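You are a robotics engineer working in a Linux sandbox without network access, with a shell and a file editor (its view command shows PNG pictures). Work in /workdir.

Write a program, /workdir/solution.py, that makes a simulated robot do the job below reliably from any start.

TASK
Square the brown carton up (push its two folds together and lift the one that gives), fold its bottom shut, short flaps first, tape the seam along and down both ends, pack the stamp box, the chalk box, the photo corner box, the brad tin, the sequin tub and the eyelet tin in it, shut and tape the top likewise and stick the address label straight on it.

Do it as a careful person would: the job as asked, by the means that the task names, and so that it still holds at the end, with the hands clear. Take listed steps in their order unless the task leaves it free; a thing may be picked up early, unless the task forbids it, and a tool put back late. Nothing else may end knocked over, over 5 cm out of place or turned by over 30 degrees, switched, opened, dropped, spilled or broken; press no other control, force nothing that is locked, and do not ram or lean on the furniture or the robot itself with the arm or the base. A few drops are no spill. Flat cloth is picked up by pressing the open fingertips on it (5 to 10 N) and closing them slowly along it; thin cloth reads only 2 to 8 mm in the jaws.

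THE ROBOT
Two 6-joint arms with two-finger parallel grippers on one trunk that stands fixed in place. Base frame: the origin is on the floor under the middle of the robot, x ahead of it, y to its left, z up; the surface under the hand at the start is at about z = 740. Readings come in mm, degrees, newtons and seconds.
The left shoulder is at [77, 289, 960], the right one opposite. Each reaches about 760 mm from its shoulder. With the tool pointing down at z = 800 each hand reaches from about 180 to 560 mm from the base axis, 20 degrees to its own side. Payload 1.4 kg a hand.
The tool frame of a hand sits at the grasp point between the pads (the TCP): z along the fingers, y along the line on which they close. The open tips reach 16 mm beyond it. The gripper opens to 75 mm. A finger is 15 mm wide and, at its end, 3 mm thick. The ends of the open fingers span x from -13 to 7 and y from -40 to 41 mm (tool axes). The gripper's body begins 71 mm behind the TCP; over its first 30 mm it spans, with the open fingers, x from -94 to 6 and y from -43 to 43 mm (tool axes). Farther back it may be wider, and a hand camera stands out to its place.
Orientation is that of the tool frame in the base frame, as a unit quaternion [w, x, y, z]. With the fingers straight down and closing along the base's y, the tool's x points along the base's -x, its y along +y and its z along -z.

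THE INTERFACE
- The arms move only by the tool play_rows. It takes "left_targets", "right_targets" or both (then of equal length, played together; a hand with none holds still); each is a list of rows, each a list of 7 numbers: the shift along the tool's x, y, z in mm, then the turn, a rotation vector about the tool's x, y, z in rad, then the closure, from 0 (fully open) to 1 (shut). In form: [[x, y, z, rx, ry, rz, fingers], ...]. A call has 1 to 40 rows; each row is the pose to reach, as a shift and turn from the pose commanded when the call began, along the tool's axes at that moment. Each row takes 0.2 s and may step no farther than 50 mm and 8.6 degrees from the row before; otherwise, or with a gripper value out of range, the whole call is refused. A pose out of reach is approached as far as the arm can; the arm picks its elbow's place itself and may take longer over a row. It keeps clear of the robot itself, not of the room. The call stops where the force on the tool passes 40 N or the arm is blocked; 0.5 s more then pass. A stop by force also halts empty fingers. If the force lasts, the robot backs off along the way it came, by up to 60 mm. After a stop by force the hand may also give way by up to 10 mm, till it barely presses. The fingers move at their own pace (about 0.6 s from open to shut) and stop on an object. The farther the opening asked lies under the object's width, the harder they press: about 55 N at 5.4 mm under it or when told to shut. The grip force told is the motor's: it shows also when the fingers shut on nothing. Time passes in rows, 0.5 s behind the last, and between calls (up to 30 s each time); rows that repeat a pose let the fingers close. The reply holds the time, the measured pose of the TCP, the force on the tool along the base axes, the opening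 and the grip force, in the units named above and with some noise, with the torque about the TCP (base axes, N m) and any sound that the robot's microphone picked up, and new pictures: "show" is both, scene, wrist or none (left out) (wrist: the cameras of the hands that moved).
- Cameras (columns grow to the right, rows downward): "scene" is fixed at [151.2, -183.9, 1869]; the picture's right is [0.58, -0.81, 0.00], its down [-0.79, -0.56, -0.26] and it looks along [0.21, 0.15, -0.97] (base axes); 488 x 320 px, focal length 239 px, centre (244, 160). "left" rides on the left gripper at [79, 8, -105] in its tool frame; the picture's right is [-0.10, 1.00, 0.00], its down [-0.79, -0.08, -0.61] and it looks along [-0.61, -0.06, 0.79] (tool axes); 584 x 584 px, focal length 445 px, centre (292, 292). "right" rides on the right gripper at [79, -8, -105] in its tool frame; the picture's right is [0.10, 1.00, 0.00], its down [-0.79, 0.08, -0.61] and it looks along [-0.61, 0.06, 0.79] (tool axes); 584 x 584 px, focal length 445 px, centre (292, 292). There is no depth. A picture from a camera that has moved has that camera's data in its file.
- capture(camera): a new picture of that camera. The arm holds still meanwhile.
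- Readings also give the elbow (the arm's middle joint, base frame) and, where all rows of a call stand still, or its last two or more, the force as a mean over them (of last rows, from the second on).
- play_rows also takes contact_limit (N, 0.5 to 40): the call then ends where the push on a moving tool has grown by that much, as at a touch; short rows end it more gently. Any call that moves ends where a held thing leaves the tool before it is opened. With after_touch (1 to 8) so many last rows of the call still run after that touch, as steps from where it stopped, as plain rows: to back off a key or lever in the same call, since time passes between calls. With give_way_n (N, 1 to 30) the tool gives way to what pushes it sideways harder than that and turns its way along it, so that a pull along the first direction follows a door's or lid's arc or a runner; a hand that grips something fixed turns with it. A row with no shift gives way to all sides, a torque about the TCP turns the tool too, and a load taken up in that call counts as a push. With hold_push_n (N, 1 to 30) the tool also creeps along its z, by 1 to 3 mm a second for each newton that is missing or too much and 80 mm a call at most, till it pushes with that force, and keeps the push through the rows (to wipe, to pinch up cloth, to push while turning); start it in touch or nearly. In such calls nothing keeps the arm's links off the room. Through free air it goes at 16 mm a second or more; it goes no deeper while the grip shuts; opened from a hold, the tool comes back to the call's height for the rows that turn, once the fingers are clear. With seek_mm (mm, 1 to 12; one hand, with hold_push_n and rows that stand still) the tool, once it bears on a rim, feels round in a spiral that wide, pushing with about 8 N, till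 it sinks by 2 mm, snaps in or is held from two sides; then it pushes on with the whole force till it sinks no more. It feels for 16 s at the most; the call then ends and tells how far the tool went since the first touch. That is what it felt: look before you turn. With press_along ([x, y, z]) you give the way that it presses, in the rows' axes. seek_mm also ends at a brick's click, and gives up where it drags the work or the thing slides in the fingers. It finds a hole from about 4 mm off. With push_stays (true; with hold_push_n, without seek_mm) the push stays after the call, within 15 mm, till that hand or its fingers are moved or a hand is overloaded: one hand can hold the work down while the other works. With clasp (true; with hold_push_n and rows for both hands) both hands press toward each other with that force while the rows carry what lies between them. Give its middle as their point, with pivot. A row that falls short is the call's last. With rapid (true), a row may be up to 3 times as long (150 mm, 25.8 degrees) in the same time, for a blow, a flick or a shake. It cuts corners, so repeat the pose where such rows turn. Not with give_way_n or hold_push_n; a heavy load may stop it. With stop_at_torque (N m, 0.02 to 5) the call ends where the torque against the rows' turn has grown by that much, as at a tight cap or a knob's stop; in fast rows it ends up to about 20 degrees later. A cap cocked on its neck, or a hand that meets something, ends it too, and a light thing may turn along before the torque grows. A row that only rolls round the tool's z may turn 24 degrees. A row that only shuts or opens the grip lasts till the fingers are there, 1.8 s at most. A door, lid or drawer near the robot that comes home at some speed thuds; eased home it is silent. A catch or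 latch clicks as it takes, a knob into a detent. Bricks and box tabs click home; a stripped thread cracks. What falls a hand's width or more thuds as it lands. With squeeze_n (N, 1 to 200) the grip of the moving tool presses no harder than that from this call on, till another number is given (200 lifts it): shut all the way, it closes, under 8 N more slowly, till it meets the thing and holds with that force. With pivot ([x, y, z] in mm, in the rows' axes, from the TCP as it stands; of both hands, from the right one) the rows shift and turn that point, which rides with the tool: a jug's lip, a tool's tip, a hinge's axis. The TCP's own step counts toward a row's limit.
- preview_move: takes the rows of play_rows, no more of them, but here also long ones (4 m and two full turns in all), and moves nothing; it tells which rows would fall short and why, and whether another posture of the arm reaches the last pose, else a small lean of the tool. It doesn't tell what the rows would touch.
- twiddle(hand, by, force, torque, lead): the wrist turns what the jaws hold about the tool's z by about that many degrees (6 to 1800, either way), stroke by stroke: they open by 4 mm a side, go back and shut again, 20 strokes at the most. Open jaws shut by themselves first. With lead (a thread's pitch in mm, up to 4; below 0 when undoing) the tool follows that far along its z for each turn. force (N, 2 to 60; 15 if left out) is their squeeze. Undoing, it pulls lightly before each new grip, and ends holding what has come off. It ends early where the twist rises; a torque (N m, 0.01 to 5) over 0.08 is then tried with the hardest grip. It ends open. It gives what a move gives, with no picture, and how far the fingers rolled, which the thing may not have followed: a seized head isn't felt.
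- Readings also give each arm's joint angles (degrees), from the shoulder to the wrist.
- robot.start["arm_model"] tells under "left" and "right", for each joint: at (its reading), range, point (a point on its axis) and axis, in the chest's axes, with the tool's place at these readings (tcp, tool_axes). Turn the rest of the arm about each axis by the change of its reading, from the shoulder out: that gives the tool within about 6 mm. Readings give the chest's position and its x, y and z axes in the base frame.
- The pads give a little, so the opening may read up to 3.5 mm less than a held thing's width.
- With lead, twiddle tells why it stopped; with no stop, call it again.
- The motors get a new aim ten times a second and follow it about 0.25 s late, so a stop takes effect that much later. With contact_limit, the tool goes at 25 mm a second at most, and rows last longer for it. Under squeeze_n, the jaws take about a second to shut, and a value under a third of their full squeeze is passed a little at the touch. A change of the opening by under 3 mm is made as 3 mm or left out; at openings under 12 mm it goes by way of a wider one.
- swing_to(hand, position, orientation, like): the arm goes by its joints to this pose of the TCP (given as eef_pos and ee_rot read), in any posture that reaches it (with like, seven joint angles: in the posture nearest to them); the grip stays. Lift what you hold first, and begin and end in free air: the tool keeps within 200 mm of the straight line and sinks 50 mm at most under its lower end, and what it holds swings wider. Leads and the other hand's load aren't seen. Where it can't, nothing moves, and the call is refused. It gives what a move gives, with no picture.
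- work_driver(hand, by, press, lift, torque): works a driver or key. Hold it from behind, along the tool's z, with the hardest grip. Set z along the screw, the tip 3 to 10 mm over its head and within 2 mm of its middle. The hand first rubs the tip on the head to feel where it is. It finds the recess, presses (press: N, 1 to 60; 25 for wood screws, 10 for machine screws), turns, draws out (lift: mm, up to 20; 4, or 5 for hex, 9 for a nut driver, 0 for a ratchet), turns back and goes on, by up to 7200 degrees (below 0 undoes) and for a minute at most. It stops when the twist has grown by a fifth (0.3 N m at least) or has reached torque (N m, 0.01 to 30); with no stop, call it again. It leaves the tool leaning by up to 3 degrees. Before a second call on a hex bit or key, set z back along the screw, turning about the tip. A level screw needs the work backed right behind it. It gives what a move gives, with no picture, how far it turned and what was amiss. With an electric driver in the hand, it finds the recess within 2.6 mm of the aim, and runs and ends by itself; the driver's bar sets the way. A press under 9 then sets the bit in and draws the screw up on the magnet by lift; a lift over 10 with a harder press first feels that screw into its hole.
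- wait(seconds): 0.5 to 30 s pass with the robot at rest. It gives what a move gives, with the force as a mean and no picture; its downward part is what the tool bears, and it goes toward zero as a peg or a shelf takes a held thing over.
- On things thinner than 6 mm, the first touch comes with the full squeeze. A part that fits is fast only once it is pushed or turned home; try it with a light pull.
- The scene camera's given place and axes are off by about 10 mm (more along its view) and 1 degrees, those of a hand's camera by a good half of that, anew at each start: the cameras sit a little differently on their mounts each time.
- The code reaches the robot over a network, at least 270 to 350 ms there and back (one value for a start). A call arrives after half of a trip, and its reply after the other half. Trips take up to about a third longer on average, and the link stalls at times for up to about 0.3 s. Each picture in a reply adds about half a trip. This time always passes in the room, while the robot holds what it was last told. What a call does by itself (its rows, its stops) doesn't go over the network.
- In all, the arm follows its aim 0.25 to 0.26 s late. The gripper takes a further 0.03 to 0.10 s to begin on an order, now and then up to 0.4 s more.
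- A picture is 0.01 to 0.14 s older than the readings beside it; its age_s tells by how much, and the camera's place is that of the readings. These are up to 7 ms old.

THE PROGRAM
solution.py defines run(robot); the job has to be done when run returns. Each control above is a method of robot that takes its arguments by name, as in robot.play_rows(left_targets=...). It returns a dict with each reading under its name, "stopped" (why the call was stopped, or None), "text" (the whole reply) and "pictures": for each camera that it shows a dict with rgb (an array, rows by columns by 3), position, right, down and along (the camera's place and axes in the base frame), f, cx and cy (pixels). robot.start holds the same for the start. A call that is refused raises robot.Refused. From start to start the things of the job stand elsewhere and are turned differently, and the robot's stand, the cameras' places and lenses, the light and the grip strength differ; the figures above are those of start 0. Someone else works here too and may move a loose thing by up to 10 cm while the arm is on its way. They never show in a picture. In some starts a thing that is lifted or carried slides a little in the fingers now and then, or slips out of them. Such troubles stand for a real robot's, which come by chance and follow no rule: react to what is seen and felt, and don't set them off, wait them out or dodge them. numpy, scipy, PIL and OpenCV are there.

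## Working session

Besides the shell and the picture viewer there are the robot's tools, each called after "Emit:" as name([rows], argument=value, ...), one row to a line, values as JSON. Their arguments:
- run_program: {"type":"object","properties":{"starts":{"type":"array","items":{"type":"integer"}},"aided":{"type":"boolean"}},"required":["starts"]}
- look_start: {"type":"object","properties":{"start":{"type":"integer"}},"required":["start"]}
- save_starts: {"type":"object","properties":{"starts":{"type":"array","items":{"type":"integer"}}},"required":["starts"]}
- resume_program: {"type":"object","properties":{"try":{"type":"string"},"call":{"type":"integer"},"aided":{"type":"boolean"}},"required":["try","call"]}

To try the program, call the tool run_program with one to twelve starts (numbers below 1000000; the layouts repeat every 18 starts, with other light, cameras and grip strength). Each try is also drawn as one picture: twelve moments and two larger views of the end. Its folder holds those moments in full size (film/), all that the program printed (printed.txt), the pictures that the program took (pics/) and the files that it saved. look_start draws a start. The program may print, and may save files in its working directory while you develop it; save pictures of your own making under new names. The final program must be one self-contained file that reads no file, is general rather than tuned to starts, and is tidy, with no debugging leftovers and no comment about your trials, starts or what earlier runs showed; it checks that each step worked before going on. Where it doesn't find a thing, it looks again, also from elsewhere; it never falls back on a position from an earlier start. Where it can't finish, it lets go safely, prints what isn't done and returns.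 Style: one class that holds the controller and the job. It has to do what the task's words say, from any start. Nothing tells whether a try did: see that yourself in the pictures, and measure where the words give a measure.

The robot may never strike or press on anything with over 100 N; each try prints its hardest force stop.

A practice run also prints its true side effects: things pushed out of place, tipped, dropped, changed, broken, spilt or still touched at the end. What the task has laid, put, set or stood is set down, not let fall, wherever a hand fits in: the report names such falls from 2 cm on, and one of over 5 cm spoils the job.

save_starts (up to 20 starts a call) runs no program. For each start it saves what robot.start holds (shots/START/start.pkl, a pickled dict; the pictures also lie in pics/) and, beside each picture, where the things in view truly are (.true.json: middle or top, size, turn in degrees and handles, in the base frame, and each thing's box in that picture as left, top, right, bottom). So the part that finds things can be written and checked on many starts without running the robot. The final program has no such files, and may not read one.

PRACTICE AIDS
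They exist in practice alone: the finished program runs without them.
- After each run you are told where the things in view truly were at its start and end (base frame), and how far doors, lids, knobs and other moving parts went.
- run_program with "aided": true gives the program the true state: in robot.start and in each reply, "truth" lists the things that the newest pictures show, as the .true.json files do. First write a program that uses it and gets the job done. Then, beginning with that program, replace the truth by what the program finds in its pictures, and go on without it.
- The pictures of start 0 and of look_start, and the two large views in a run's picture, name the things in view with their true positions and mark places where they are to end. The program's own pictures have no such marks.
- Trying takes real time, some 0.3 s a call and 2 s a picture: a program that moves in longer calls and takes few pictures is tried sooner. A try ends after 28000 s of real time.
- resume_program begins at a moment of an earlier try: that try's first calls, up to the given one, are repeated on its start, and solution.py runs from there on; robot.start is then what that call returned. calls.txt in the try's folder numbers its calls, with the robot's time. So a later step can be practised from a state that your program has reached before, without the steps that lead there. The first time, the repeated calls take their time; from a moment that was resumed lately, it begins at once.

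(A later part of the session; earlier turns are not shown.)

View /workdir/runs/109_start0/film.png

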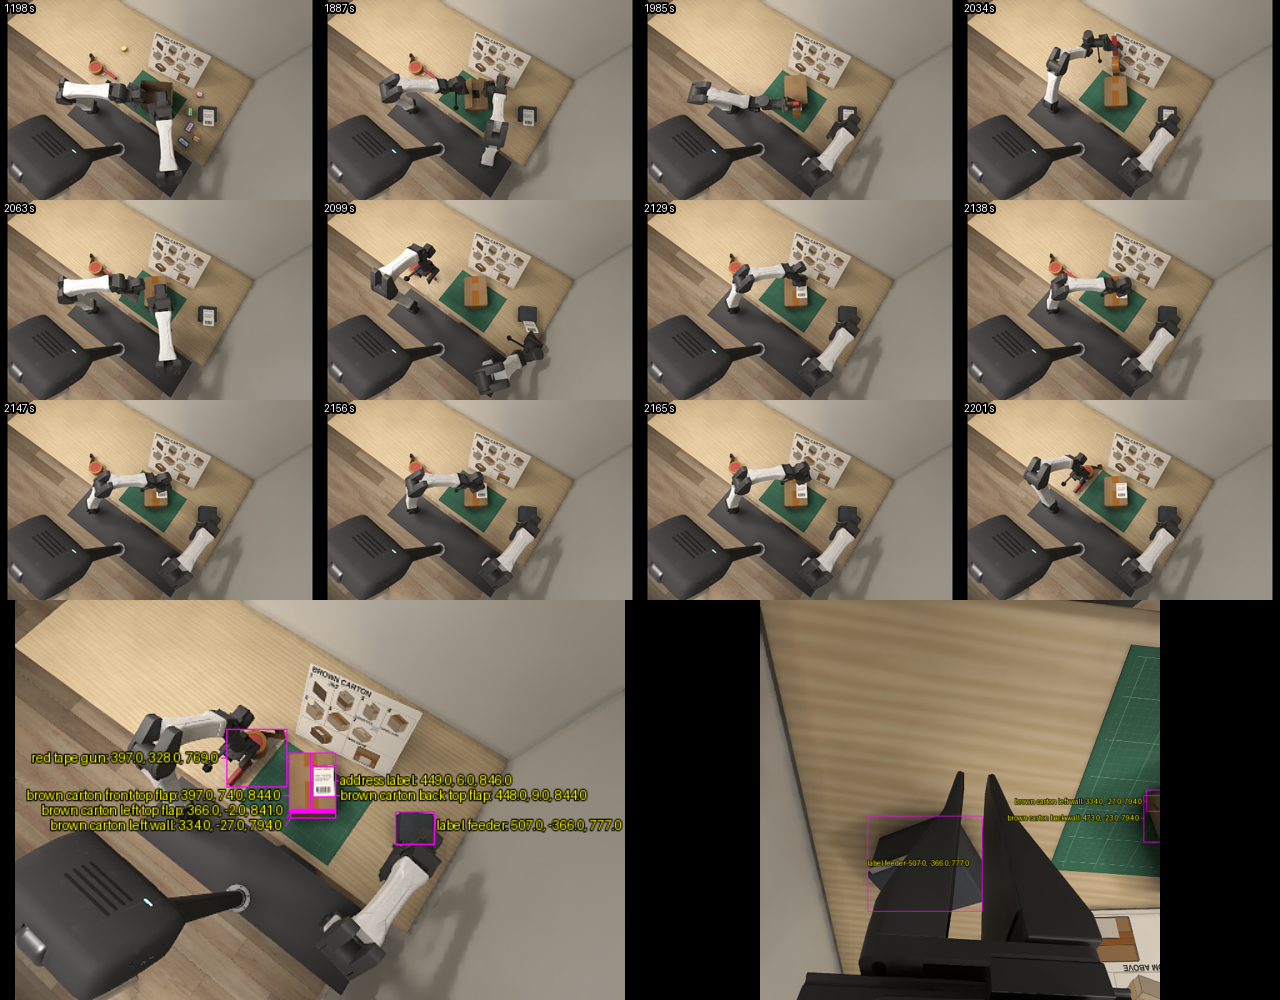

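```bash
cd /workdir/dev; sed -n 76,150p ../runs/109_start0/printed.txt | cut -c1-150 | grep -v "TEXT.*rip" | sed 's/W[0-9-]*\/[0-9-]* B[^ ]* //' | head -62; cat /tmp/o1.txt
```

```text
  [78] r[435 132 899] e[3 0 2] F[-8 -8 -1] T84/83/18/17 [352.0, 88.0, 794.0] 38.0 90
  [79] r[419 105 957] e[ 1 4 10] F[8 9 2] T84/83/18/17 [352.0, 88.0, 794.0] 38.0 90
  [80] l[ 281 152 1013] e[ 0 -5 -2] F[ 0 1 -3] T84/83/18/17 [352.0, 88.0, 794.0] 38.0 90
  [81] r[ 270 -109 1011] e[-1 -1 -1] F[4 4 1] T84/83/18/17 [352.0, 88.0, 794.0] 38.0 90
  [83] box [400.  25.  39.  90.] [85. 19. 85. 19.] q0.97 err[-3.3  0.9  0. ] 0.7 T84/83/18/17
  [84] l[336 93 914] e[-4 -6 -4] F[ 5 -3 2] T84/83/18/17 [352.0, 88.0, 794.0] 38.0 90
  [85] r[462 -48 916] e[ 3 1 -2] F[-12 -0 -0] T84/83/18/17 [352.0, 88.0, 794.0] 38.0 90
  [86] l[357 80 912] e[-0 1 0] F[-5 5 -1] r[439 -30 913] e[-3 -1 1] F[13 1 0] T84/83/18/17 [352.0, 88.0, 794.0] 38.0 90
  [87] l[360 72 896] e[-9 9 -8] F[-8 10 1] r[428 -22 905] e[-2 -9 0] F[10 -4 3] T85/83/22/26 [352.0, 88.0, 794.0] 38.0 90
  [88] l[366 65 891] e[-9 8 -8] F[-6 7 3] r[423 -15 900] e[-2 -9 1] F[11 -3 3] T86/86/34/35 [352.0, 88.0, 794.0] 38.0 90
  [89] l[371 59 885] e[-9 9 -6] F[-6 8 3] r[417 -8 892] e[-2 -8 1] F[10 -2 4] T87/87/45/46 [352.0, 88.0, 794.0] 38.0 90
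  [90] l[376 53 874] e[-9 9 -7] F[-8 8 5] r[412 -2 882] e[-3 -8 1] F[10 -1 4] T88/88/59/58 [352.0, 88.0, 794.0] 38.0 90
  [91] l[379 48 860] e[-10 10 -7] F[-6 7 6] r[408  3 868] e[-2 -8 0] F[10 0 3] T89/89/76/71 [352.0, 88.0, 794.0] 38.0 90
  [92] l[380 47 848] e[-11 11 -2] F[-9 9 10] r[407  6 851] e[-2 -8 1] F[ 1 -3 8] T90/90/90/88 [352.0, 88.0, 794.0] 38.0 90
  [94] l[341 99 932] e[ 1 -0 1] F[ 4 -5 2] r[456 -50 930] e[-3 -1 -1] F[-12  0 -2] T87/87/53/52 [352.0, 88.0, 794.0] 38.0 90
  [95] l[ 279 154 1007] e[ 0 -3 -2] F[-3 4 -4] T87/87/53/52 [352.0, 88.0, 794.0] 38.0 90
  [96] r[ 272 -108 1013] e[ 0 -2 2] F[4 1 3] T87/87/53/52 [352.0, 88.0, 794.0] 38.0 90
  [98] box [403.  24.  38.  91.] [85. 53. 85. 53.] q0.97 err[-0.4  0.3  0. ] -0.0 T87/87/53/52
fold_long_flaps 0-98
  [99] r[ 258 -341 947] e[-1 -1 -2] F[ 7 -1 1] T87/87/53/52 [352.0, 88.0, 794.0] 38.0 90
  [100] l[341 452 811] e[ 1 -3 -3] F[1 1 3] T87/87/53/52 [352.0, 88.0, 794.0] 38.0 90
  [102] l[344 460 775] e[ 1 -1 1] F[ 1 -1 4] T87/87/53/52 [352.0, 88.0, 794.0] 38.0 90
  [103] l[343 461 744] e[ 0 0 -0] F[ 1 -2 4] T87/87/53/52 [352.0, 88.0, 794.0] 38.0 90
  [104] l[343 461 744] e[-0 -0 -0] F[ 1 -2 6] T87/87/53/52 [352.0, 88.0, 794.0] 38.0 90
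  [105] l[385 668 840] e[ 3 -2 0] F[-0 0 -8] T87/87/53/52 [352.0, 88.0, 794.0] 38.0 90
  [107] l[278 -69 801] e[-10 -4 -0] F[0 2 1] T87/87/53/52 [352.0, 88.0, 794.0] 38.0 90
  [108] r[460 69 920] e[-0 -0 -2] F[-10 -5 -1] T87/87/53/52 [352.0, 88.0, 794.0] 38.0 90
  [109] r[457 70 846] e[-3 1 -5] F[ 1 0 13] T90/90/90/90 [352.0, 88.0, 794.0] 38.0 90
  [110] l[299 -59 802] e[ 2 -1 1] F[-0 -1 -0] T90/90/90/90 [352.0, 88.0, 794.0] 38.0 90
  [111] l[323 -39 801] e[18 13 0] F[ -2 -10 -6] r[455 72 845] e[-5 3 -6] F[ 1 0 11] T90/90/90/90 [369.0, 102.0, 794.0] 38.0 90
  [112] l[335 -30 835] e[12 8 -2] F[ -4 -3 -11] T90/90/90/90 [381.0, 113.0, 794.0] 38.0 90
  [113] l[340 -25 850] e[18 13 -1] F[ -1 -1 -10] T90/90/90/90 [381.0, 113.0, 794.0] 38.0 90
  [114] l[339 -22 853] e[17 16 -4] F[ -1  0 -11] T90/90/90/90 [381.0, 113.0, 794.0] 38.0 90
  [115] l[361 -5 854] e[ 6 8 -5] F[ 1 -7 3] r[455 73 847] e[-5 4 -4] F[-2 0 10] T90/90/90/90 [381.0, 113.0, 794.0] 38.0 90
  [116] r[455 74 959] e[-5 4 2] F[ 0 1 -4] T90/90/90/90 [381.0, 113.0, 794.0] 38.0 90
  [117] r[ 259 -339 949] e[0 1 0] F[ 5 -0 2] T90/90/90/90 [381.0, 113.0, 794.0] 38.0 90
  [119] l[494 84 853] e[ 9 -5 -6] F[-9 -2 4] T90/90/90/90 [381.0, 113.0, 794.0] 38.0 90
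  [120] r[311 -48 807] e[-0 -0 0] F[ 1 -1 5] T90/90/90/90 [381.0, 113.0, 794.0] 38.0 90
  [121] l[502 91 853] e[ 5 -6 -4] F[-11 -2  3] T90/90/90/90 [381.0, 113.0, 794.0] 38.0 90
  [122] l[510 98 853] e[ 5 -6 -4] F[-11 -1  3] T90/90/90/90 [381.0, 113.0, 794.0] 38.0 90
  [123] l[515 102 854] e[ 3 -6 -3] F[-11 -2  2] T90/90/90/90 [381.0, 113.0, 794.0] 38.0 90
  [124] l[520 107 853] e[ 3 -7 -4] F[-11 -2  3] T90/90/90/90 [381.0, 113.0, 794.0] 38.0 90
  [125] l[529 126 822] e[ 7  9 -35] F[-4 -0 -3] T90/90/90/90 [381.0, 113.0, 794.0] 38.0 90
  [126] l[517 113 803] e[ 1  1 -26] F[ 3 4 -1] r[334 -32 812] e[6 2 5] F[-11 -8  3] T90/90/90/90 [372.0, 106.0, 794.0] 38.0 90
  [127] l[518 113 781] e[ 2  0 -18] F[5 3 0] T90/90/90/90 [372.0, 106.0, 794.0] 38.0 90
  [128] l[520 112 781] e[ 4 -0 -18] F[ 1 2 -0] r[334 -32 811] e[5 2 4] F[-7 -6 4] T90/90/90/90 [372.0, 106.0, 794.0] 38.0 90
  [129] l[519 112 787] e[ 3 -1 -12] F[14 4 -8] T90/90/90/90 [372.0, 106.0, 794.0] 38.0 90
  [130] l[519 112 787] e[ 3 -1 -12] F[13 3 -8] T90/90/90/90 [372.0, 106.0, 794.0] 38.0 90
  TEXT 131 heard: snap
  [131] l[519 112 788] e[ 3 -1 -11] F[12 3 -8] T90/90/90/90 [372.0, 106.0, 794.0] 38.0 90
  [132] l[546 131 785] e[ 8  2 -14] F[-13 -1 -1] r[309 -46 802] e[-3 0 -5] F[ 5 4 -4] T90/90/90/90 [372.0, 107.0, 794.0] 38.0 90
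  [133] r[ 260 -339 949] e[1 1 0] F[-1 2 -5] T90/90/90/90 [372.0, 107.0, 794.0] 38.0 90
  [135] l[384 657 817] e[12 -8 -2] F[ 8 0 -6] T90/90/90/90 [372.0, 107.0, 794.0] 38.0 90
  [136] l[377 665 771] e[-3 1 1] F[ 1 -1 -0] T90/90/90/90 [372.0, 107.0, 794.0] 38.0 90
  [137] l[377 667 770] e[-3 3 4] F[ 1 -2 6] T90/90/90/90 [372.0, 107.0, 794.0] 38.0 90
  [138] l[375 666 766] e[-4 2 1] F[ 0 -1 2] T90/90/90/90 [372.0, 107.0, 794.0] 38.0 90
  [139] l[340 459 816] e[-0 4 2] F[-1 -0 -4] T90/90/90/90 [372.0, 107.0, 794.0] 38.0 90
  [140] l[ 307 143 1017] e[-3 -6 -0] F[ 2 -2 -2] T90/90/90/90 [372.0, 107.0, 794.0] 38.0 90
  [141] r[ 290 -98 1012] e[-0 3 1] F[-6 -5 -5] T90/90/90/90 [372.0, 107.0, 794.0] 38.0 90
  [143] box [423.  43.  38.  91.] [90. 90. 90. 90.] q0.98 err[-0.   0.4  0. ] -0.5 T90/90/90/90
tape_seam 98-143
  [144] l[261 337 949] e[ 2 -3 -0] F[ 1 -1 4] W90/90 [372.0, 107.0, 794.0] 38.0 90
0 set_a:st set_a:ch set_a:ph tape[391 20 25 47 54 55 -79] r18 set_a:se tape[417 116 37 36 54 61 -78] r7 <23 fold_long_fl {joint: 0}> label(50, -37, -30, 1) 1539s cpu83
1 <1 park_gun {robot: 2}> <10 fold_short_f {cmd: 1}> tape[377 45 29 66 55 48 -80] r19 <11 fold_long_fl {cmd: -8}> shift:st <16 pack {stamp: 4}> <22 fold_short_f {cmd: 1}> tape[400 61 38 75 55 58 -84] r8 <23 fold_long_fl {cmd: -8}> <24 tape_seam {cmd: -1}> label(35, -37, 0, 1) <25 stick_label {cmd: 5}> <26 return_gun {robot: -3}> 1445s cpu70
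2 set_a:ch set_a:ph <10 fold_short_f {cmd: 4}> tape[390 13 24 36 54 61 -81] r20 <11 fold_long_fl {cmd: -6}> shift:st set_a:st <16 pack {stamp: 3}> <17 pack {chalk: 3}> <22 fold_short_f {cmd: 2}> tape[417 88 35 42 54 57 -80] r11 <23 fold_long_fl {cmd: -8}> <24 tape_seam {cmd: 4}> label(60, -37, -25, 1) 1506s cpu80
3 set_a:ch shift:ch <10 fold_short_f {cmd: 5}> tape[382 10 27 48 56 62 -81] r19 <11 fold_long_fl {cmd: 5}> <22 fold_short_f {cmd: 5}> tape[409 13 40 57 55 51 -79] r7 <23 fold_long_fl {cmd: 5}> <24 tape_seam {cmd: -14}> label(30, -37, 0, 1) 1483s cpu74
4 set_a:ch set_a:ph set_a:se <10 fold_short_f {cmd: 7}> tape[406 15 25 41 55 57 -77] r20 <11 fold_long_fl {cmd: -7}> <22 fold_short_f {cmd: 7}> tape[433  6 32 68 54 48 -76] r17 <23 fold_long_fl {cmd: -6}> <24 tape_seam {cmd: -1}> label(25, -37, 0, -1) 1478s cpu80
5 set_a:ph set_a:ey tape[392 12 23 56 54 53 -80] r18 <11 fold_long_fl {cmd: 4}> set_a:se tape[438 -19 31 52 54 51 -74] r17 <23 fold_long_fl {cmd: 1}> <24 tape_seam {cmd: -2}> label(25, -37, 0, -1) 1492s cpu83
6 set_a:ph <10 fold_short_f {cmd: 0}> tape[392 37 24 47 55 48 -80] r20 <11 fold_long_fl {cmd: -8}> <22 fold_short_f {cmd: 0}> tape[442 -20 30 49 55 48 -75] r20 <23 fold_long_fl {cmd: -5}> <24 tape_seam {cmd: -10}> label(25, -37, 0, -1) 1455s cpu75
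7 set_a:st set_a:ch set_a:ph <10 fold_short_f {cmd: -8}> tape[396 13 23 76 54 45 -80] r20 <11 fold_long_fl {cmd: -9}> shift:ch <16 pack {stamp: 4}> <22 fold_short_f {cmd: -9}> tape[449 -21 30 43 55 48 -72] r21 <23 fold_long_fl {cmd: -4}> <24 tape_seam {cmd: -12}> label(25, -37, 0, -1) <25 stick_label {cmd: -6}> 1486s cpu80
8 set_a:st <10 fold_short_f {cmd: 4}> tape[406 36 23 37 55 48 -78] r20 <11 fold_long_fl {cmd: -4}> <16 pack {stamp: 3}> shift:ph <22 fold_short_f {cmd: 7}> tape[439 17 30 51 55 43 -75] r18 <23 fold_long_fl {cmd: -7}> <24 tape_seam {cmd: -3}> label(25, -37, 0, -1) 1439s cpu74
9 set_a:ph <10 fold_short_f {cmd: -4}> tape[396 16 24 48 55 53 -80] r20 <11 fold_long_fl {cmd: -6}> <12 tape_seam {cmd: 7}> <22 fold_short_f {cmd: -3}> tape[429 63 42 51 54 55 -72] r12 <23 fold_long_fl {cmd: -23}> <24 tape_seam {cmd: -23}> label(25, -37, 0, -1) <25 stick_label {cmd: 3}> 1427s cpu68
10 set_a:st set_a:ch <10 fold_short_f {cmd: 6}> tape[393 12 23 51 54 58 -79] r18 <11 fold_long_fl {cmd: 0}> set_a:ph <22 fold_short_f {cmd: 8}> tape[433 26 33 54 55 46 -76] r16 <23 fold_long_fl {cmd: -1}> <24 tape_seam {cmd: -6}> label(25, -37, 0, -1) <25 stick_label {cmd: 7}> 1484s cpu71
11 <10 fold_short_f {cmd: 3}> tape[390 31 25 71 55 43 -80] r20 <11 fold_long_fl {cmd: -5}> set_a:st <15 pack {robot: 5}> <22 fold_short_f {cmd: 1}> tape[430 57 38 65 54 50 -74] r13 <23 fold_long_fl {cmd: -7}> <24 tape_seam {cmd: -15}> label(30, -37, 0, 1) <25 stick_label {cmd: 5}> 1454s cpu69
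12 set_a:se <10 fold_short_f {cmd: -2}> tape[398 11 25 72 55 46 -79] r21 <11 fold_long_fl {cmd: -6}> <22 fold_short_f {cmd: -4}> tape[433 18 32 64 55 45 -78] r19 <23 fold_long_fl {cmd: -7}> <24 tape_seam {cmd: -13}> label(25, -37, 0, -1) <25 stick_label {cmd: 7}> 1432s cpu68
```

```bash
cd /workdir; ls; ls dev; wc -l src/*.py; cat /tmp/o1.txt | tail -30; ps aux | grep python | head
```

```text
__pycache__
dev
pics
runs
shots
solution.py
src
start0
truth_tab.py
v
allT.pkl
an1.py
an10.py
an11.py
an2.py
an3.py
an4.py
an5.py
an6.py
an7.py
an8.py
an9.py
ba1.py
ba10.pkl
ba2.py
ba28.pkl
ba3.py
ba46.pkl
bot0.py
cache
dev2.py
devlog.py
e1.py
e10.py
e11.py
e12.py
e13.py
e14.py
e15.py
e16.py
e17.py
e18.py
e19.py
e2.py
e20.py
e21.py
e22.py
e23.py
e24.py
e25.py
e26.py
e27.py
e28.py
e29.py
e3.py
e30.py
e31.py
e32.py
e33.py
e34.py
e35.py
e36.py
e37.py
e38.py
e39.py
e4.py
e40.py
e41.py
e5.py
e6.py
e7.py
e8.py
e9.py
film.py
g1.py
g2.py
g3.py
g4.py
g5.py
gs.py
k1.py
k2.py
k3.py
k4.py
k5.py
k6.py
kin.py
lagrows.pkl
lg.py
lib.py
lib0.py
lib2.py
mask_left.npy
mask_right.npy
mk.sh
mk2.sh
ov.py
p0_head.py
p0b_space.py
p0c_sight.py
p0d_things.py
p1_motion.py
pv.pkl
pv.py
rect.py
sc.py
sub.py
t1.py
t2.py
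t3.py
t4.py
t5.py
t6.py
t7.py
t8.py
t9.py
t_find.py
tile.py
true10.pkl
true28.pkl
true46.pkl
v0.py
v1.py
v2.py
v3.py
v4.py
v5.py
v6.py
v7.py
v8.py
w0.py
w1.py
w2.py
x0.py
x1.py
x2.py
  302 src/a_geometry.py
   77 src/b_sight.py
  137 src/c_things.py
  266 src/d_motion.py
  209 src/e_look.py
  105 src/f_find.py
  239 src/g_handle.py
  150 src/h_carton.py
  141 src/i_flaps.py
  101 src/j_tape.py
   25 src/k_pack.py
   67 src/l_label.py
   48 src/y_job.py
 1867 total
0 set_a:st set_a:ch set_a:ph tape[391 20 25 47 54 55 -79] r18 set_a:se tape[417 116 37 36 54 61 -78] r7 <23 fold_long_fl {joint: 0}> label(50, -37, -30, 1) 1539s cpu83
1 <1 park_gun {robot: 2}> <10 fold_short_f {cmd: 1}> tape[377 45 29 66 55 48 -80] r19 <11 fold_long_fl {cmd: -8}> shift:st <16 pack {stamp: 4}> <22 fold_short_f {cmd: 1}> tape[400 61 38 75 55 58 -84] r8 <23 fold_long_fl {cmd: -8}> <24 tape_seam {cmd: -1}> label(35, -37, 0, 1) <25 stick_label {cmd: 5}> <26 return_gun {robot: -3}> 1445s cpu70
2 set_a:ch set_a:ph <10 fold_short_f {cmd: 4}> tape[390 13 24 36 54 61 -81] r20 <11 fold_long_fl {cmd: -6}> shift:st set_a:st <16 pack {stamp: 3}> <17 pack {chalk: 3}> <22 fold_short_f {cmd: 2}> tape[417 88 35 42 54 57 -80] r11 <23 fold_long_fl {cmd: -8}> <24 tape_seam {cmd: 4}> label(60, -37, -25, 1) 1506s cpu80
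3 set_a:ch shift:ch <10 fold_short_f {cmd: 5}> tape[382 10 27 48 56 62 -81] r19 <11 fold_long_fl {cmd: 5}> <22 fold_short_f {cmd: 5}> tape[409 13 40 57 55 51 -79] r7 <23 fold_long_fl {cmd: 5}> <24 tape_seam {cmd: -14}> label(30, -37, 0, 1) 1483s cpu74
4 set_a:ch set_a:ph set_a:se <10 fold_short_f {cmd: 7}> tape[406 15 25 41 55 57 -77] r20 <11 fold_long_fl {cmd: -7}> <22 fold_short_f {cmd: 7}> tape[433  6 32 68 54 48 -76] r17 <23 fold_long_fl {cmd: -6}> <24 tape_seam {cmd: -1}> label(25, -37, 0, -1) 1478s cpu80
5 set_a:ph set_a:ey tape[392 12 23 56 54 53 -80] r18 <11 fold_long_fl {cmd: 4}> set_a:se tape[438 -19 31 52 54 51 -74] r17 <23 fold_long_fl {cmd: 1}> <24 tape_seam {cmd: -2}> label(25, -37, 0, -1) 1492s cpu83
6 set_a:ph <10 fold_short_f {cmd: 0}> tape[392 37 24 47 55 48 -80] r20 <11 fold_long_fl {cmd: -8}> <22 fold_short_f {cmd: 0}> tape[442 -20 30 49 55 48 -75] r20 <23 fold_long_fl {cmd: -5}> <24 tape_seam {cmd: -10}> label(25, -37, 0, -1) 1455s cpu75
7 set_a:st set_a:ch set_a:ph <10 fold_short_f {cmd: -8}> tape[396 13 23 76 54 45 -80] r20 <11 fold_long_fl {cmd: -9}> shift:ch <16 pack {stamp: 4}> <22 fold_short_f {cmd: -9}> tape[449 -21 30 43 55 48 -72] r21 <23 fold_long_fl {cmd: -4}> <24 tape_seam {cmd: -12}> label(25, -37, 0, -1) <25 stick_label {cmd: -6}> 1486s cpu80
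8 set_a:st <10 fold_short_f {cmd: 4}> tape[406 36 23 37 55 48 -78] r20 <11 fold_long_fl {cmd: -4}> <16 pack {stamp: 3}> shift:ph <22 fold_short_f {cmd: 7}> tape[439 17 30 51 55 43 -75] r18 <23 fold_long_fl {cmd: -7}> <24 tape_seam {cmd: -3}> label(25, -37, 0, -1) 1439s cpu74
9 set_a:ph <10 fold_short_f {cmd: -4}> tape[396 16 24 48 55 53 -80] r20 <11 fold_long_fl {cmd: -6}> <12 tape_seam {cmd: 7}> <22 fold_short_f {cmd: -3}> tape[429 63 42 51 54 55 -72] r12 <23 fold_long_fl {cmd: -23}> <24 tape_seam {cmd: -23}> label(25, -37, 0, -1) <25 stick_label {cmd: 3}> 1427s cpu68
10 set_a:st set_a:ch <10 fold_short_f {cmd: 6}> tape[393 12 23 51 54 58 -79] r18 <11 fold_long_fl {cmd: 0}> set_a:ph <22 fold_short_f {cmd: 8}> tape[433 26 33 54 55 46 -76] r16 <23 fold_long_fl {cmd: -1}> <24 tape_seam {cmd: -6}> label(25, -37, 0, -1) <25 stick_label {cmd: 7}> 1484s cpu71
11 <10 fold_short_f {cmd: 3}> tape[390 31 25 71 55 43 -80] r20 <11 fold_long_fl {cmd: -5}> set_a:st <15 pack {robot: 5}> <22 fold_short_f {cmd: 1}> tape[430 57 38 65 54 50 -74] r13 <23 fold_long_fl {cmd: -7}> <24 tape_seam {cmd: -15}> label(30, -37, 0, 1) <25 stick_label {cmd: 5}> 1454s cpu69
12 set_a:se <10 fold_short_f {cmd: -2}> tape[398 11 25 72 55 46 -79] r21 <11 fold_long_fl {cmd: -6}> <22 fold_short_f {cmd: -4}> tape[433 18 32 64 55 45 -78] r19 <23 fold_long_fl {cmd: -7}> <24 tape_seam {cmd: -13}> label(25, -37, 0, -1) <25 stick_label {cmd: 7}> 1432s cpu68
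13 set_a:st set_a:ch set_a:se <10 fold_short_f {cmd: -1}> tape[395  9 23 52 56 48 -80] r21 <11 fold_long_fl {cmd: -9}> <17 pack {chalk: 4}> <18 pack  TROUBLE there is no room for the brad tin> 912s cpu45
agent    12780  0.0  0.0   4320  2676 ?        S    21:54   0:00 grep python
```

```bash
cd /workdir; cat src/j_tape.py src/i_flaps.py
```

```text
    # ---------------------------------------------------------------- the tape

    def taping_aims(self, box, hold_at, hold_yaw, hold_tilt):
        """Functions for the aims of the left hand, by where the gun's roller is along the seam and over the top,
        and of the right hand, which holds the flaps down and later braces the near end."""
        top, seam = top_of(box), heading(box.yaw)

        def roll(along, up, pitch, push=0.0, press=0.0):
            R = turn(Z, box.yaw) @ turn(-Y, pitch) @ turn(X, -90) @ self.held["left"].axes.T
            return Aim(top + along * seam + up * Z - R @ self.contact["left"], R, 1.0, push * seam - press * Z)

        def hold(up, press=0.0, grip=0.0, pull=0.0):
            R = down(box.yaw + hold_yaw, hold_tilt)
            return Aim(tip_at(top + hold_at * seam + up * Z, R), R, grip, -pull * seam - press * Z)

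        def brace(out, push=0.0):
            R = down(box.yaw + 45, 55)
            return Aim(tip_at(top - (114 + out) * seam - 40 * Z, R), R, 1.0, push * seam)
        return roll, hold, brace

    def pushing(self, hand, aim, blocks):
        """For an aim: the arm's room, its balls as it stands and as it is commanded, and the share of the push that it can give."""
        arm = self.arm[hand]
        q, reach = inverse(arm, aim.p, aim.R)
        share, give = self.give(hand, q, lag_limit(q) * np.sign(torques(arm, q, self.contact[hand], aim.push)), aim.push)
        balls, led = arm_balls(arm, q, np.vstack([hand_balls(aim.grip), self.held[hand].balls])), arm_balls(arm, q + give, hand_balls(aim.grip))
        room = min(2 * reach, 2 * joint_room(q + give), gap_to_robot(arm, balls), gap_to_robot(arm, led), gap_to_blocks(balls, blocks))
        return room, balls, led, share

    def plan_taping(self, starts, leeway):
        """The carton's place, within a leeway of some starts; where and how the right hand holds it; and the gun's first pitch."""
        blocks = self.obstacles(("box",))

        def score(x):
            box, pitch = self.box._replace(x=x[0], y=x[1], yaw=x[2]), x[6]
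            roll, hold, brace = self.taping_aims(box, *x[3:6])
            holder, bracer = self.pushing("right", hold(4, 12, 0.4), blocks), self.pushing("right", brace(24), blocks)
            rooms = [25, holder[0], bracer[0], 50 * holder[3] - 22, self.table_room("box", Block(top_of(box), turn(Z, x[2]), vec(114, 84, 0)), slack=45)]
            near = (-145, -46, pitch), (-126, -46, pitch, 7), (-126, 6, pitch, 3), (-80, 12, pitch, 0, 7)
            far = (126, 10, -128, 0, 5), (126, -15, -147, -6), (126, -46, -147, -6), (150, -46, -122)
            for (_, theirs, led, _), steps in ((holder, near), (bracer, far)):
                for room, balls, own, _ in (self.pushing("left", roll(*step), blocks) for step in steps):
                    rooms += [room, gap_between(balls, theirs) - 10, gap_between(own, led) - 45]
            awkward = np.maximum([abs(x[4]) - 55, x[3] - 80, 15 - x[3], x[5] - 62, -88 - pitch, pitch + 70], 0).sum()
            return min(rooms) - awkward - 0.03 * np.linalg.norm(x[:3] - self.work_place(22))
        spread = (leeway, 1.5 * leeway, 0.4 * leeway, 20, 12, 8, 6)
        best, room = max((climb(score, (*start, 45, 45, 50, -80), spread, self.random, 16, 25) for start in starts), key=lambda found: found[1])
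        if room < -8:
            raise Trouble("there is no room for taping")
        return best

    def taping_place(self):
        twin = copy(self)
        twin.held, twin.contact, twin.blocks = dict(self.held), dict(self.contact), dict(self.blocks)
        twin.hold_gun(vec(-25, 0, -9), down(180).T)
        return twin.plan_taping([self.work_place(18), self.work_place(35) + 45 * Y], 25)[:3]

    def run_tape(self):
        """Rolls tape up the near end, along the seam and down the far end, and cuts it there."""
        self.take_gun(True)
        *_, hold_at, hold_yaw, hold_tilt, pitch = self.plan_taping([self.box[:3]], 0)
        roll, hold, brace = self.taping_aims(self.box, hold_at, hold_yaw, hold_tilt)
        seam, slow = heading(self.box.yaw), dict(speed=30, rest=2)
        roller = lambda: (self.touch_point("left") - top_of(self.box)) @ turn(Z, self.box.yaw)
        self.travel("left", *roll(-145, -46, pitch)[:3])
        self.travel("right", *hold(75)[:3])
        self.go("right", hold(40, 2), hold(20, 7), hold(10, 9), hold(4, 11, 0.4), speed=60, rest=4)
        self.go("left", roll(-134, -46, pitch), speed=40, rest=3, exact=True)
        self.both((roll(-124, -46, pitch), hold(4, 11, 0.4)), (roll(-124, -46, pitch, 7), hold(4, 11, 0.4, 3)), speed=30, rest=3)
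        x, y, _ = vec(*self.box[:3]) + (roller()[0] + 121) * seam
        self.set_box(self.box._replace(x=x, y=y, upper=SHUT))
        roll, _, brace = self.taping_aims(self.box, hold_at, hold_yaw, hold_tilt)
        self.go("left", roll(-121, -28, pitch, 6), roll(-121, -10, pitch, 4), **slow)
        for up in (4, 10, 16, 22):
            self.go("left", roll(-121, up, pitch, 2.5), **slow)
            if roller()[0] > -116 and roller()[2] > 4:
                break
        self.both((roll(-105, 12, pitch, 1, 4), hold(4, 11, 0.4)), (roll(-80, 12, pitch, 1, 7), hold(4, 8, 0.4)), **slow)
        self.go("right", hold(4, 5, 0.4), hold(10, 0, 0.4), hold(110, 0, 0.4), speed=60, rest=3)
        self.rest("right")
        self.go("left", roll(-65, 12, -90, 1, 8), roll(-20, 12, -105, 1, 8), roll(40, 12, -122, 1, 8), roll(85, 12, -128, 0, 8), speed=40, rest=2)
        self.travel("right", *brace(22)[:3])
        for along in (100, 110, 118, 126, 132):
            self.go("left", roll(along, 10, -128, 0, 5.5), **slow)
            if roller()[2] < 2:
                break
        self.both((roll(126, -12, -147, -3, 1.5), brace(0, 3)), (roll(124, -18, -147, -6.5, 1.5), brace(0, 6.5)), **slow)
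        self.go("left", roll(124, -48, -147, -6.5, 1), **slow)
        self.both((roll(124, -48, -147, -3), brace(0, 3)), **slow)
        for pitch in range(-142, -100, 5):
            self.go("left", roll(124, -48, pitch, -3), **slow)
            if self.heard("snap"):
                break
        self.both((roll(124, -48, pitch), brace(0)), (roll(152, -48, pitch), brace(20)), speed=60)

    def tape_seam(self):
        self.run_tape()
        self.rest("right")
        self.lay_gun(self.parking_place())
        self.inspect()

    # --------------------------------------------------------------- the flaps

    def plan_pinch(self, sides, states):
        """How a hand can take one of some flaps by its faces and follow it through states of the carton.

        Gives the hand, a function for its aim in the state of a number, and the room that it has.
        """
        solids = [panels(state) for state in states]
        clear = {hand: self.room(hand, 0.4, ("box",), True) for hand in HANDS}
        others = {side: [stacked([block for name, block in blocks.items() if not name.endswith(str(side))]) for blocks in solids] for side in sides}

        def aim(grasp, number, grip=1.0, back=0.0, press=0.0):
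            _, side, yaw, tilt, along = grasp
            flap = solids[number][f"box upper {side}"]
            R = flap.axes @ down(yaw, tilt)
            return Aim(flap.centre + flap.axes @ vec(0, along * (flap.half[1] - 18), 15) - back * R[:, 2], R, grip, -press * Z)

        def rooms(grasp):
            for number, back in [(0, 60), (-1, 60)] + [(number, 0) for number in range(0, len(states), 2)]:
                p, R = aim(grasp, number, 1.0, back)[:2]
                yield clear[grasp[0]](p, R)
                yield 3 * gap_to_blocks(moved(hand_balls(0.4), p, R), others[grasp[1]][number])
        grasps = product(HANDS, sides, (-90, 90), (0, 15, 30, 45, 60), (-1, -0.6, -0.3, 0, 0.3, 0.6, 1))
        grasp, room = roomiest([(0.1 * abs(grasp[3] - 35) + 2.5 * abs(grasp[4]), grasp) for grasp in grasps], rooms, 40)
        return grasp[0], lambda *how: aim(grasp, *how), room

    def pinch(self, hand, aim, room):
        if room < 0:
            raise Trouble("no hand reaches the flap")
        self.rest(OTHER[hand])
        self.contact[hand] = np.zeros(3)
        self.travel(hand, *aim(0, 0.4, 60)[:3])
        self.go(hand, aim(0, 0.4), speed=80, exact=True)
        self.grip(hand, 1.0, squeeze_n=200)
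        if not 1.2 < self.width(hand) < 7:
            raise Trouble("the flap is not between the fingers")

    def unpinch(self, hand, aim):
        self.grip(hand, 0.5)
        self.go(hand, aim, speed=100)
        self.contact[hand] = FINGERTIP

    def drag(self, place):
        """Drags the standing carton by a long flap to a place; either end of its seam may come to point that way."""
        for _ in range(5):
            self.set_box(facing(self.box, place[2]))
            start = vec(*self.box[:3])
            if np.all(np.abs(place - start) < (12, 12, 4)):
                return
            for part in (1, 0.5):
                states = [self.box._replace(x=x, y=y, yaw=yaw) for x, y, yaw in np.linspace(start, start + part * (place - start), 9)]
                hand, aim, room = self.plan_pinch((1, 3), states)
                if room > 10:
                    break
            self.pinch(hand, aim, room)
            self.doubts = states[4::4]
            self.go(hand, *[aim(number) for number in range(1, 9)], speed=70, rest=2)
            self.set_box(states[-1])
            self.unpinch(hand, aim(8, 0.5, 60))
            self.inspect()
        raise Trouble("the carton does not follow the fingers")

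    def crease(self, sides):
        """Bends flaps half way in, one by one, while pressing the carton down; after that they fold without pushing it away."""
        fresh = [side for side in sides if self.box.upper[side] < 8]
        for side in fresh:
            states = [folded(self.box, [side], angle) for angle in np.linspace(self.box.upper[side], 45, 7)]
            hand, aim, room = self.plan_pinch([side], states)
            self.pinch(hand, aim, room)
            self.set_box(folded(self.box, [side], 18))
            self.go(hand, *[aim(number, 1.0, 0, 5) for number in range(7)], speed=60, rest=3)
            self.go(hand, aim(4, 1.0, 0, 3), aim(2), speed=60)
            self.unpinch(hand, aim(2, 0.5, 60))
        if fresh:
            self.inspect()
        if min(self.box.upper[sides]) < 8:
            raise Trouble("a flap has not taken its crease")

    def flap_aim(self, side, angle, R, radius, off=0.0, push=0.0):
        """Shut fingertips on the outer face of a flap that is folded by an angle."""
        flap = panels(folded(self.box, [side], angle))[f"box upper {side}"]
        return Aim(tip_at(flap.centre + flap.axes @ vec(4 + off, 0, radius - FLAP / 2), R), R, 1.0, -push * flap.axes[:, 0])

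    def fold_short_flaps(self):
        """Bends both short flaps far into the carton and keeps them there till they have set."""
        self.set_box(facing(self.box, -60))
        if np.any(np.abs(vec(*self.box[:3]) - self.work_place(-60)) > (25, 30, 10)):
            self.drag(self.work_place(-60))
        self.crease([0, 2])

        def aim(hand, swing, angle, off=0.0):
            lean = np.interp(angle, (0, 90, 120, 150), (50, 45, 38, 24))
            R = turn(Z, self.box.yaw + 90 + swing) @ frame(vec(0.1, -SIDE[hand] * sin(lean), -cos(lean)), SIDE[hand] * Y)
            return self.flap_aim(1 + SIDE[hand], angle, R, 58, off)
        swings, options = {}, [(0.7 * abs(swing), swing) for swing in range(-30, 31, 5)]
        for hand in HANDS:
            room = self.room(hand, 1.0, ("box",), True)
            swings[hand] = roomiest(options, lambda swing: (room(*aim(hand, swing, *step)) for step in ((5, 18), (55, 60), (150,))), 50)[0]
        stage = lambda *how: [aim(hand, swings[hand], *how) for hand in HANDS]
        self.begin(stage(min(self.box.upper[::2]) - 8, 18))
        self.doubts = [folded(self.box, [0, 2], 85)]
        self.both(*[stage(angle) for angle in np.linspace(min(self.box.upper[::2]) - 8, 150, 11)], speed=80, rest=2, exact=True)
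        self.pause(60)
        self.both(*[stage(angle) for angle in np.linspace(150, 75, 5)], stage(55, 60), speed=80)
        self.inspect(*self.doubts, self.box)
        if min(self.box.upper[::2]) < 60:
            raise Trouble("the short flaps spring back too far")

    def flap_angle(self, hand, side):
        """How far a flap is folded if the hand's fingertips lie on it."""
        flap = panels(folded(self.box, [side], 0))[f"box upper {side}"]
        out, _, up = (self.touch_point(hand) - flap.centre) @ flap.axes + FLAP / 2 * Z
        return np.degrees(np.arctan2(-out, up) + 4 / np.hypot(out, up))

    def fold_long_flaps(self):
        """Brings the carton to where it will be taped, and presses both long flaps shut; they stay more than half folded."""
        self.drag(self.taping_place())
        self.crease([1, 3])

        def aim(hand, yaw, tilt, angle, push=0.0, off=0.0):
            R = down(self.box.yaw + yaw, tilt, -SIDE[hand] * np.interp(angle, (0, 90), (40, 30)))
            return self.flap_aim(2 - SIDE[hand], angle, R, 68, off, push)
        leans, options = {}, [(0.5 * abs(yaw) + 0.5 * abs(tilt - 30), (yaw, tilt)) for yaw in range(-40, 41, 10) for tilt in range(10, 56, 5)]
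        for hand in HANDS:
            room = self.room(hand, 1.0, ("box",), True)
            leans[hand] = roomiest(options, lambda lean: (room(*aim(hand, *lean, *step)) for step in ((5, 0, 25), (30, 0, 50), (90,))), 60)[0]
        stages = lambda *steps: [[aim(hand, *leans[hand], *step) for hand in HANDS] for step in steps]
        angle, push = min(self.box.upper[1::2]), 4.0
        self.begin(*stages((angle - 6, 0, 25)))
        self.doubts = [folded(self.box, [1, 3], 53)]
        self.both(*stages((angle - 4,)), speed=50, rest=2, exact=True)
        while angle < 86 and push < 12:
            self.both(*stages((min(angle + 14, 92), push)), speed=40, rest=3)
            before, angle = angle, np.mean([self.flap_angle(hand, 2 - SIDE[hand]) for hand in HANDS])
            push += 1.0 * (angle < before + 7)
        self.pause(10)
        self.both(*stages((70, 3), (45,), (30, 0, 50)), speed=60)
        self.inspect(*self.doubts, self.box)
        if min(self.box.upper[1::2]) < 42:
            raise Trouble("the long flaps spring back too far")
```

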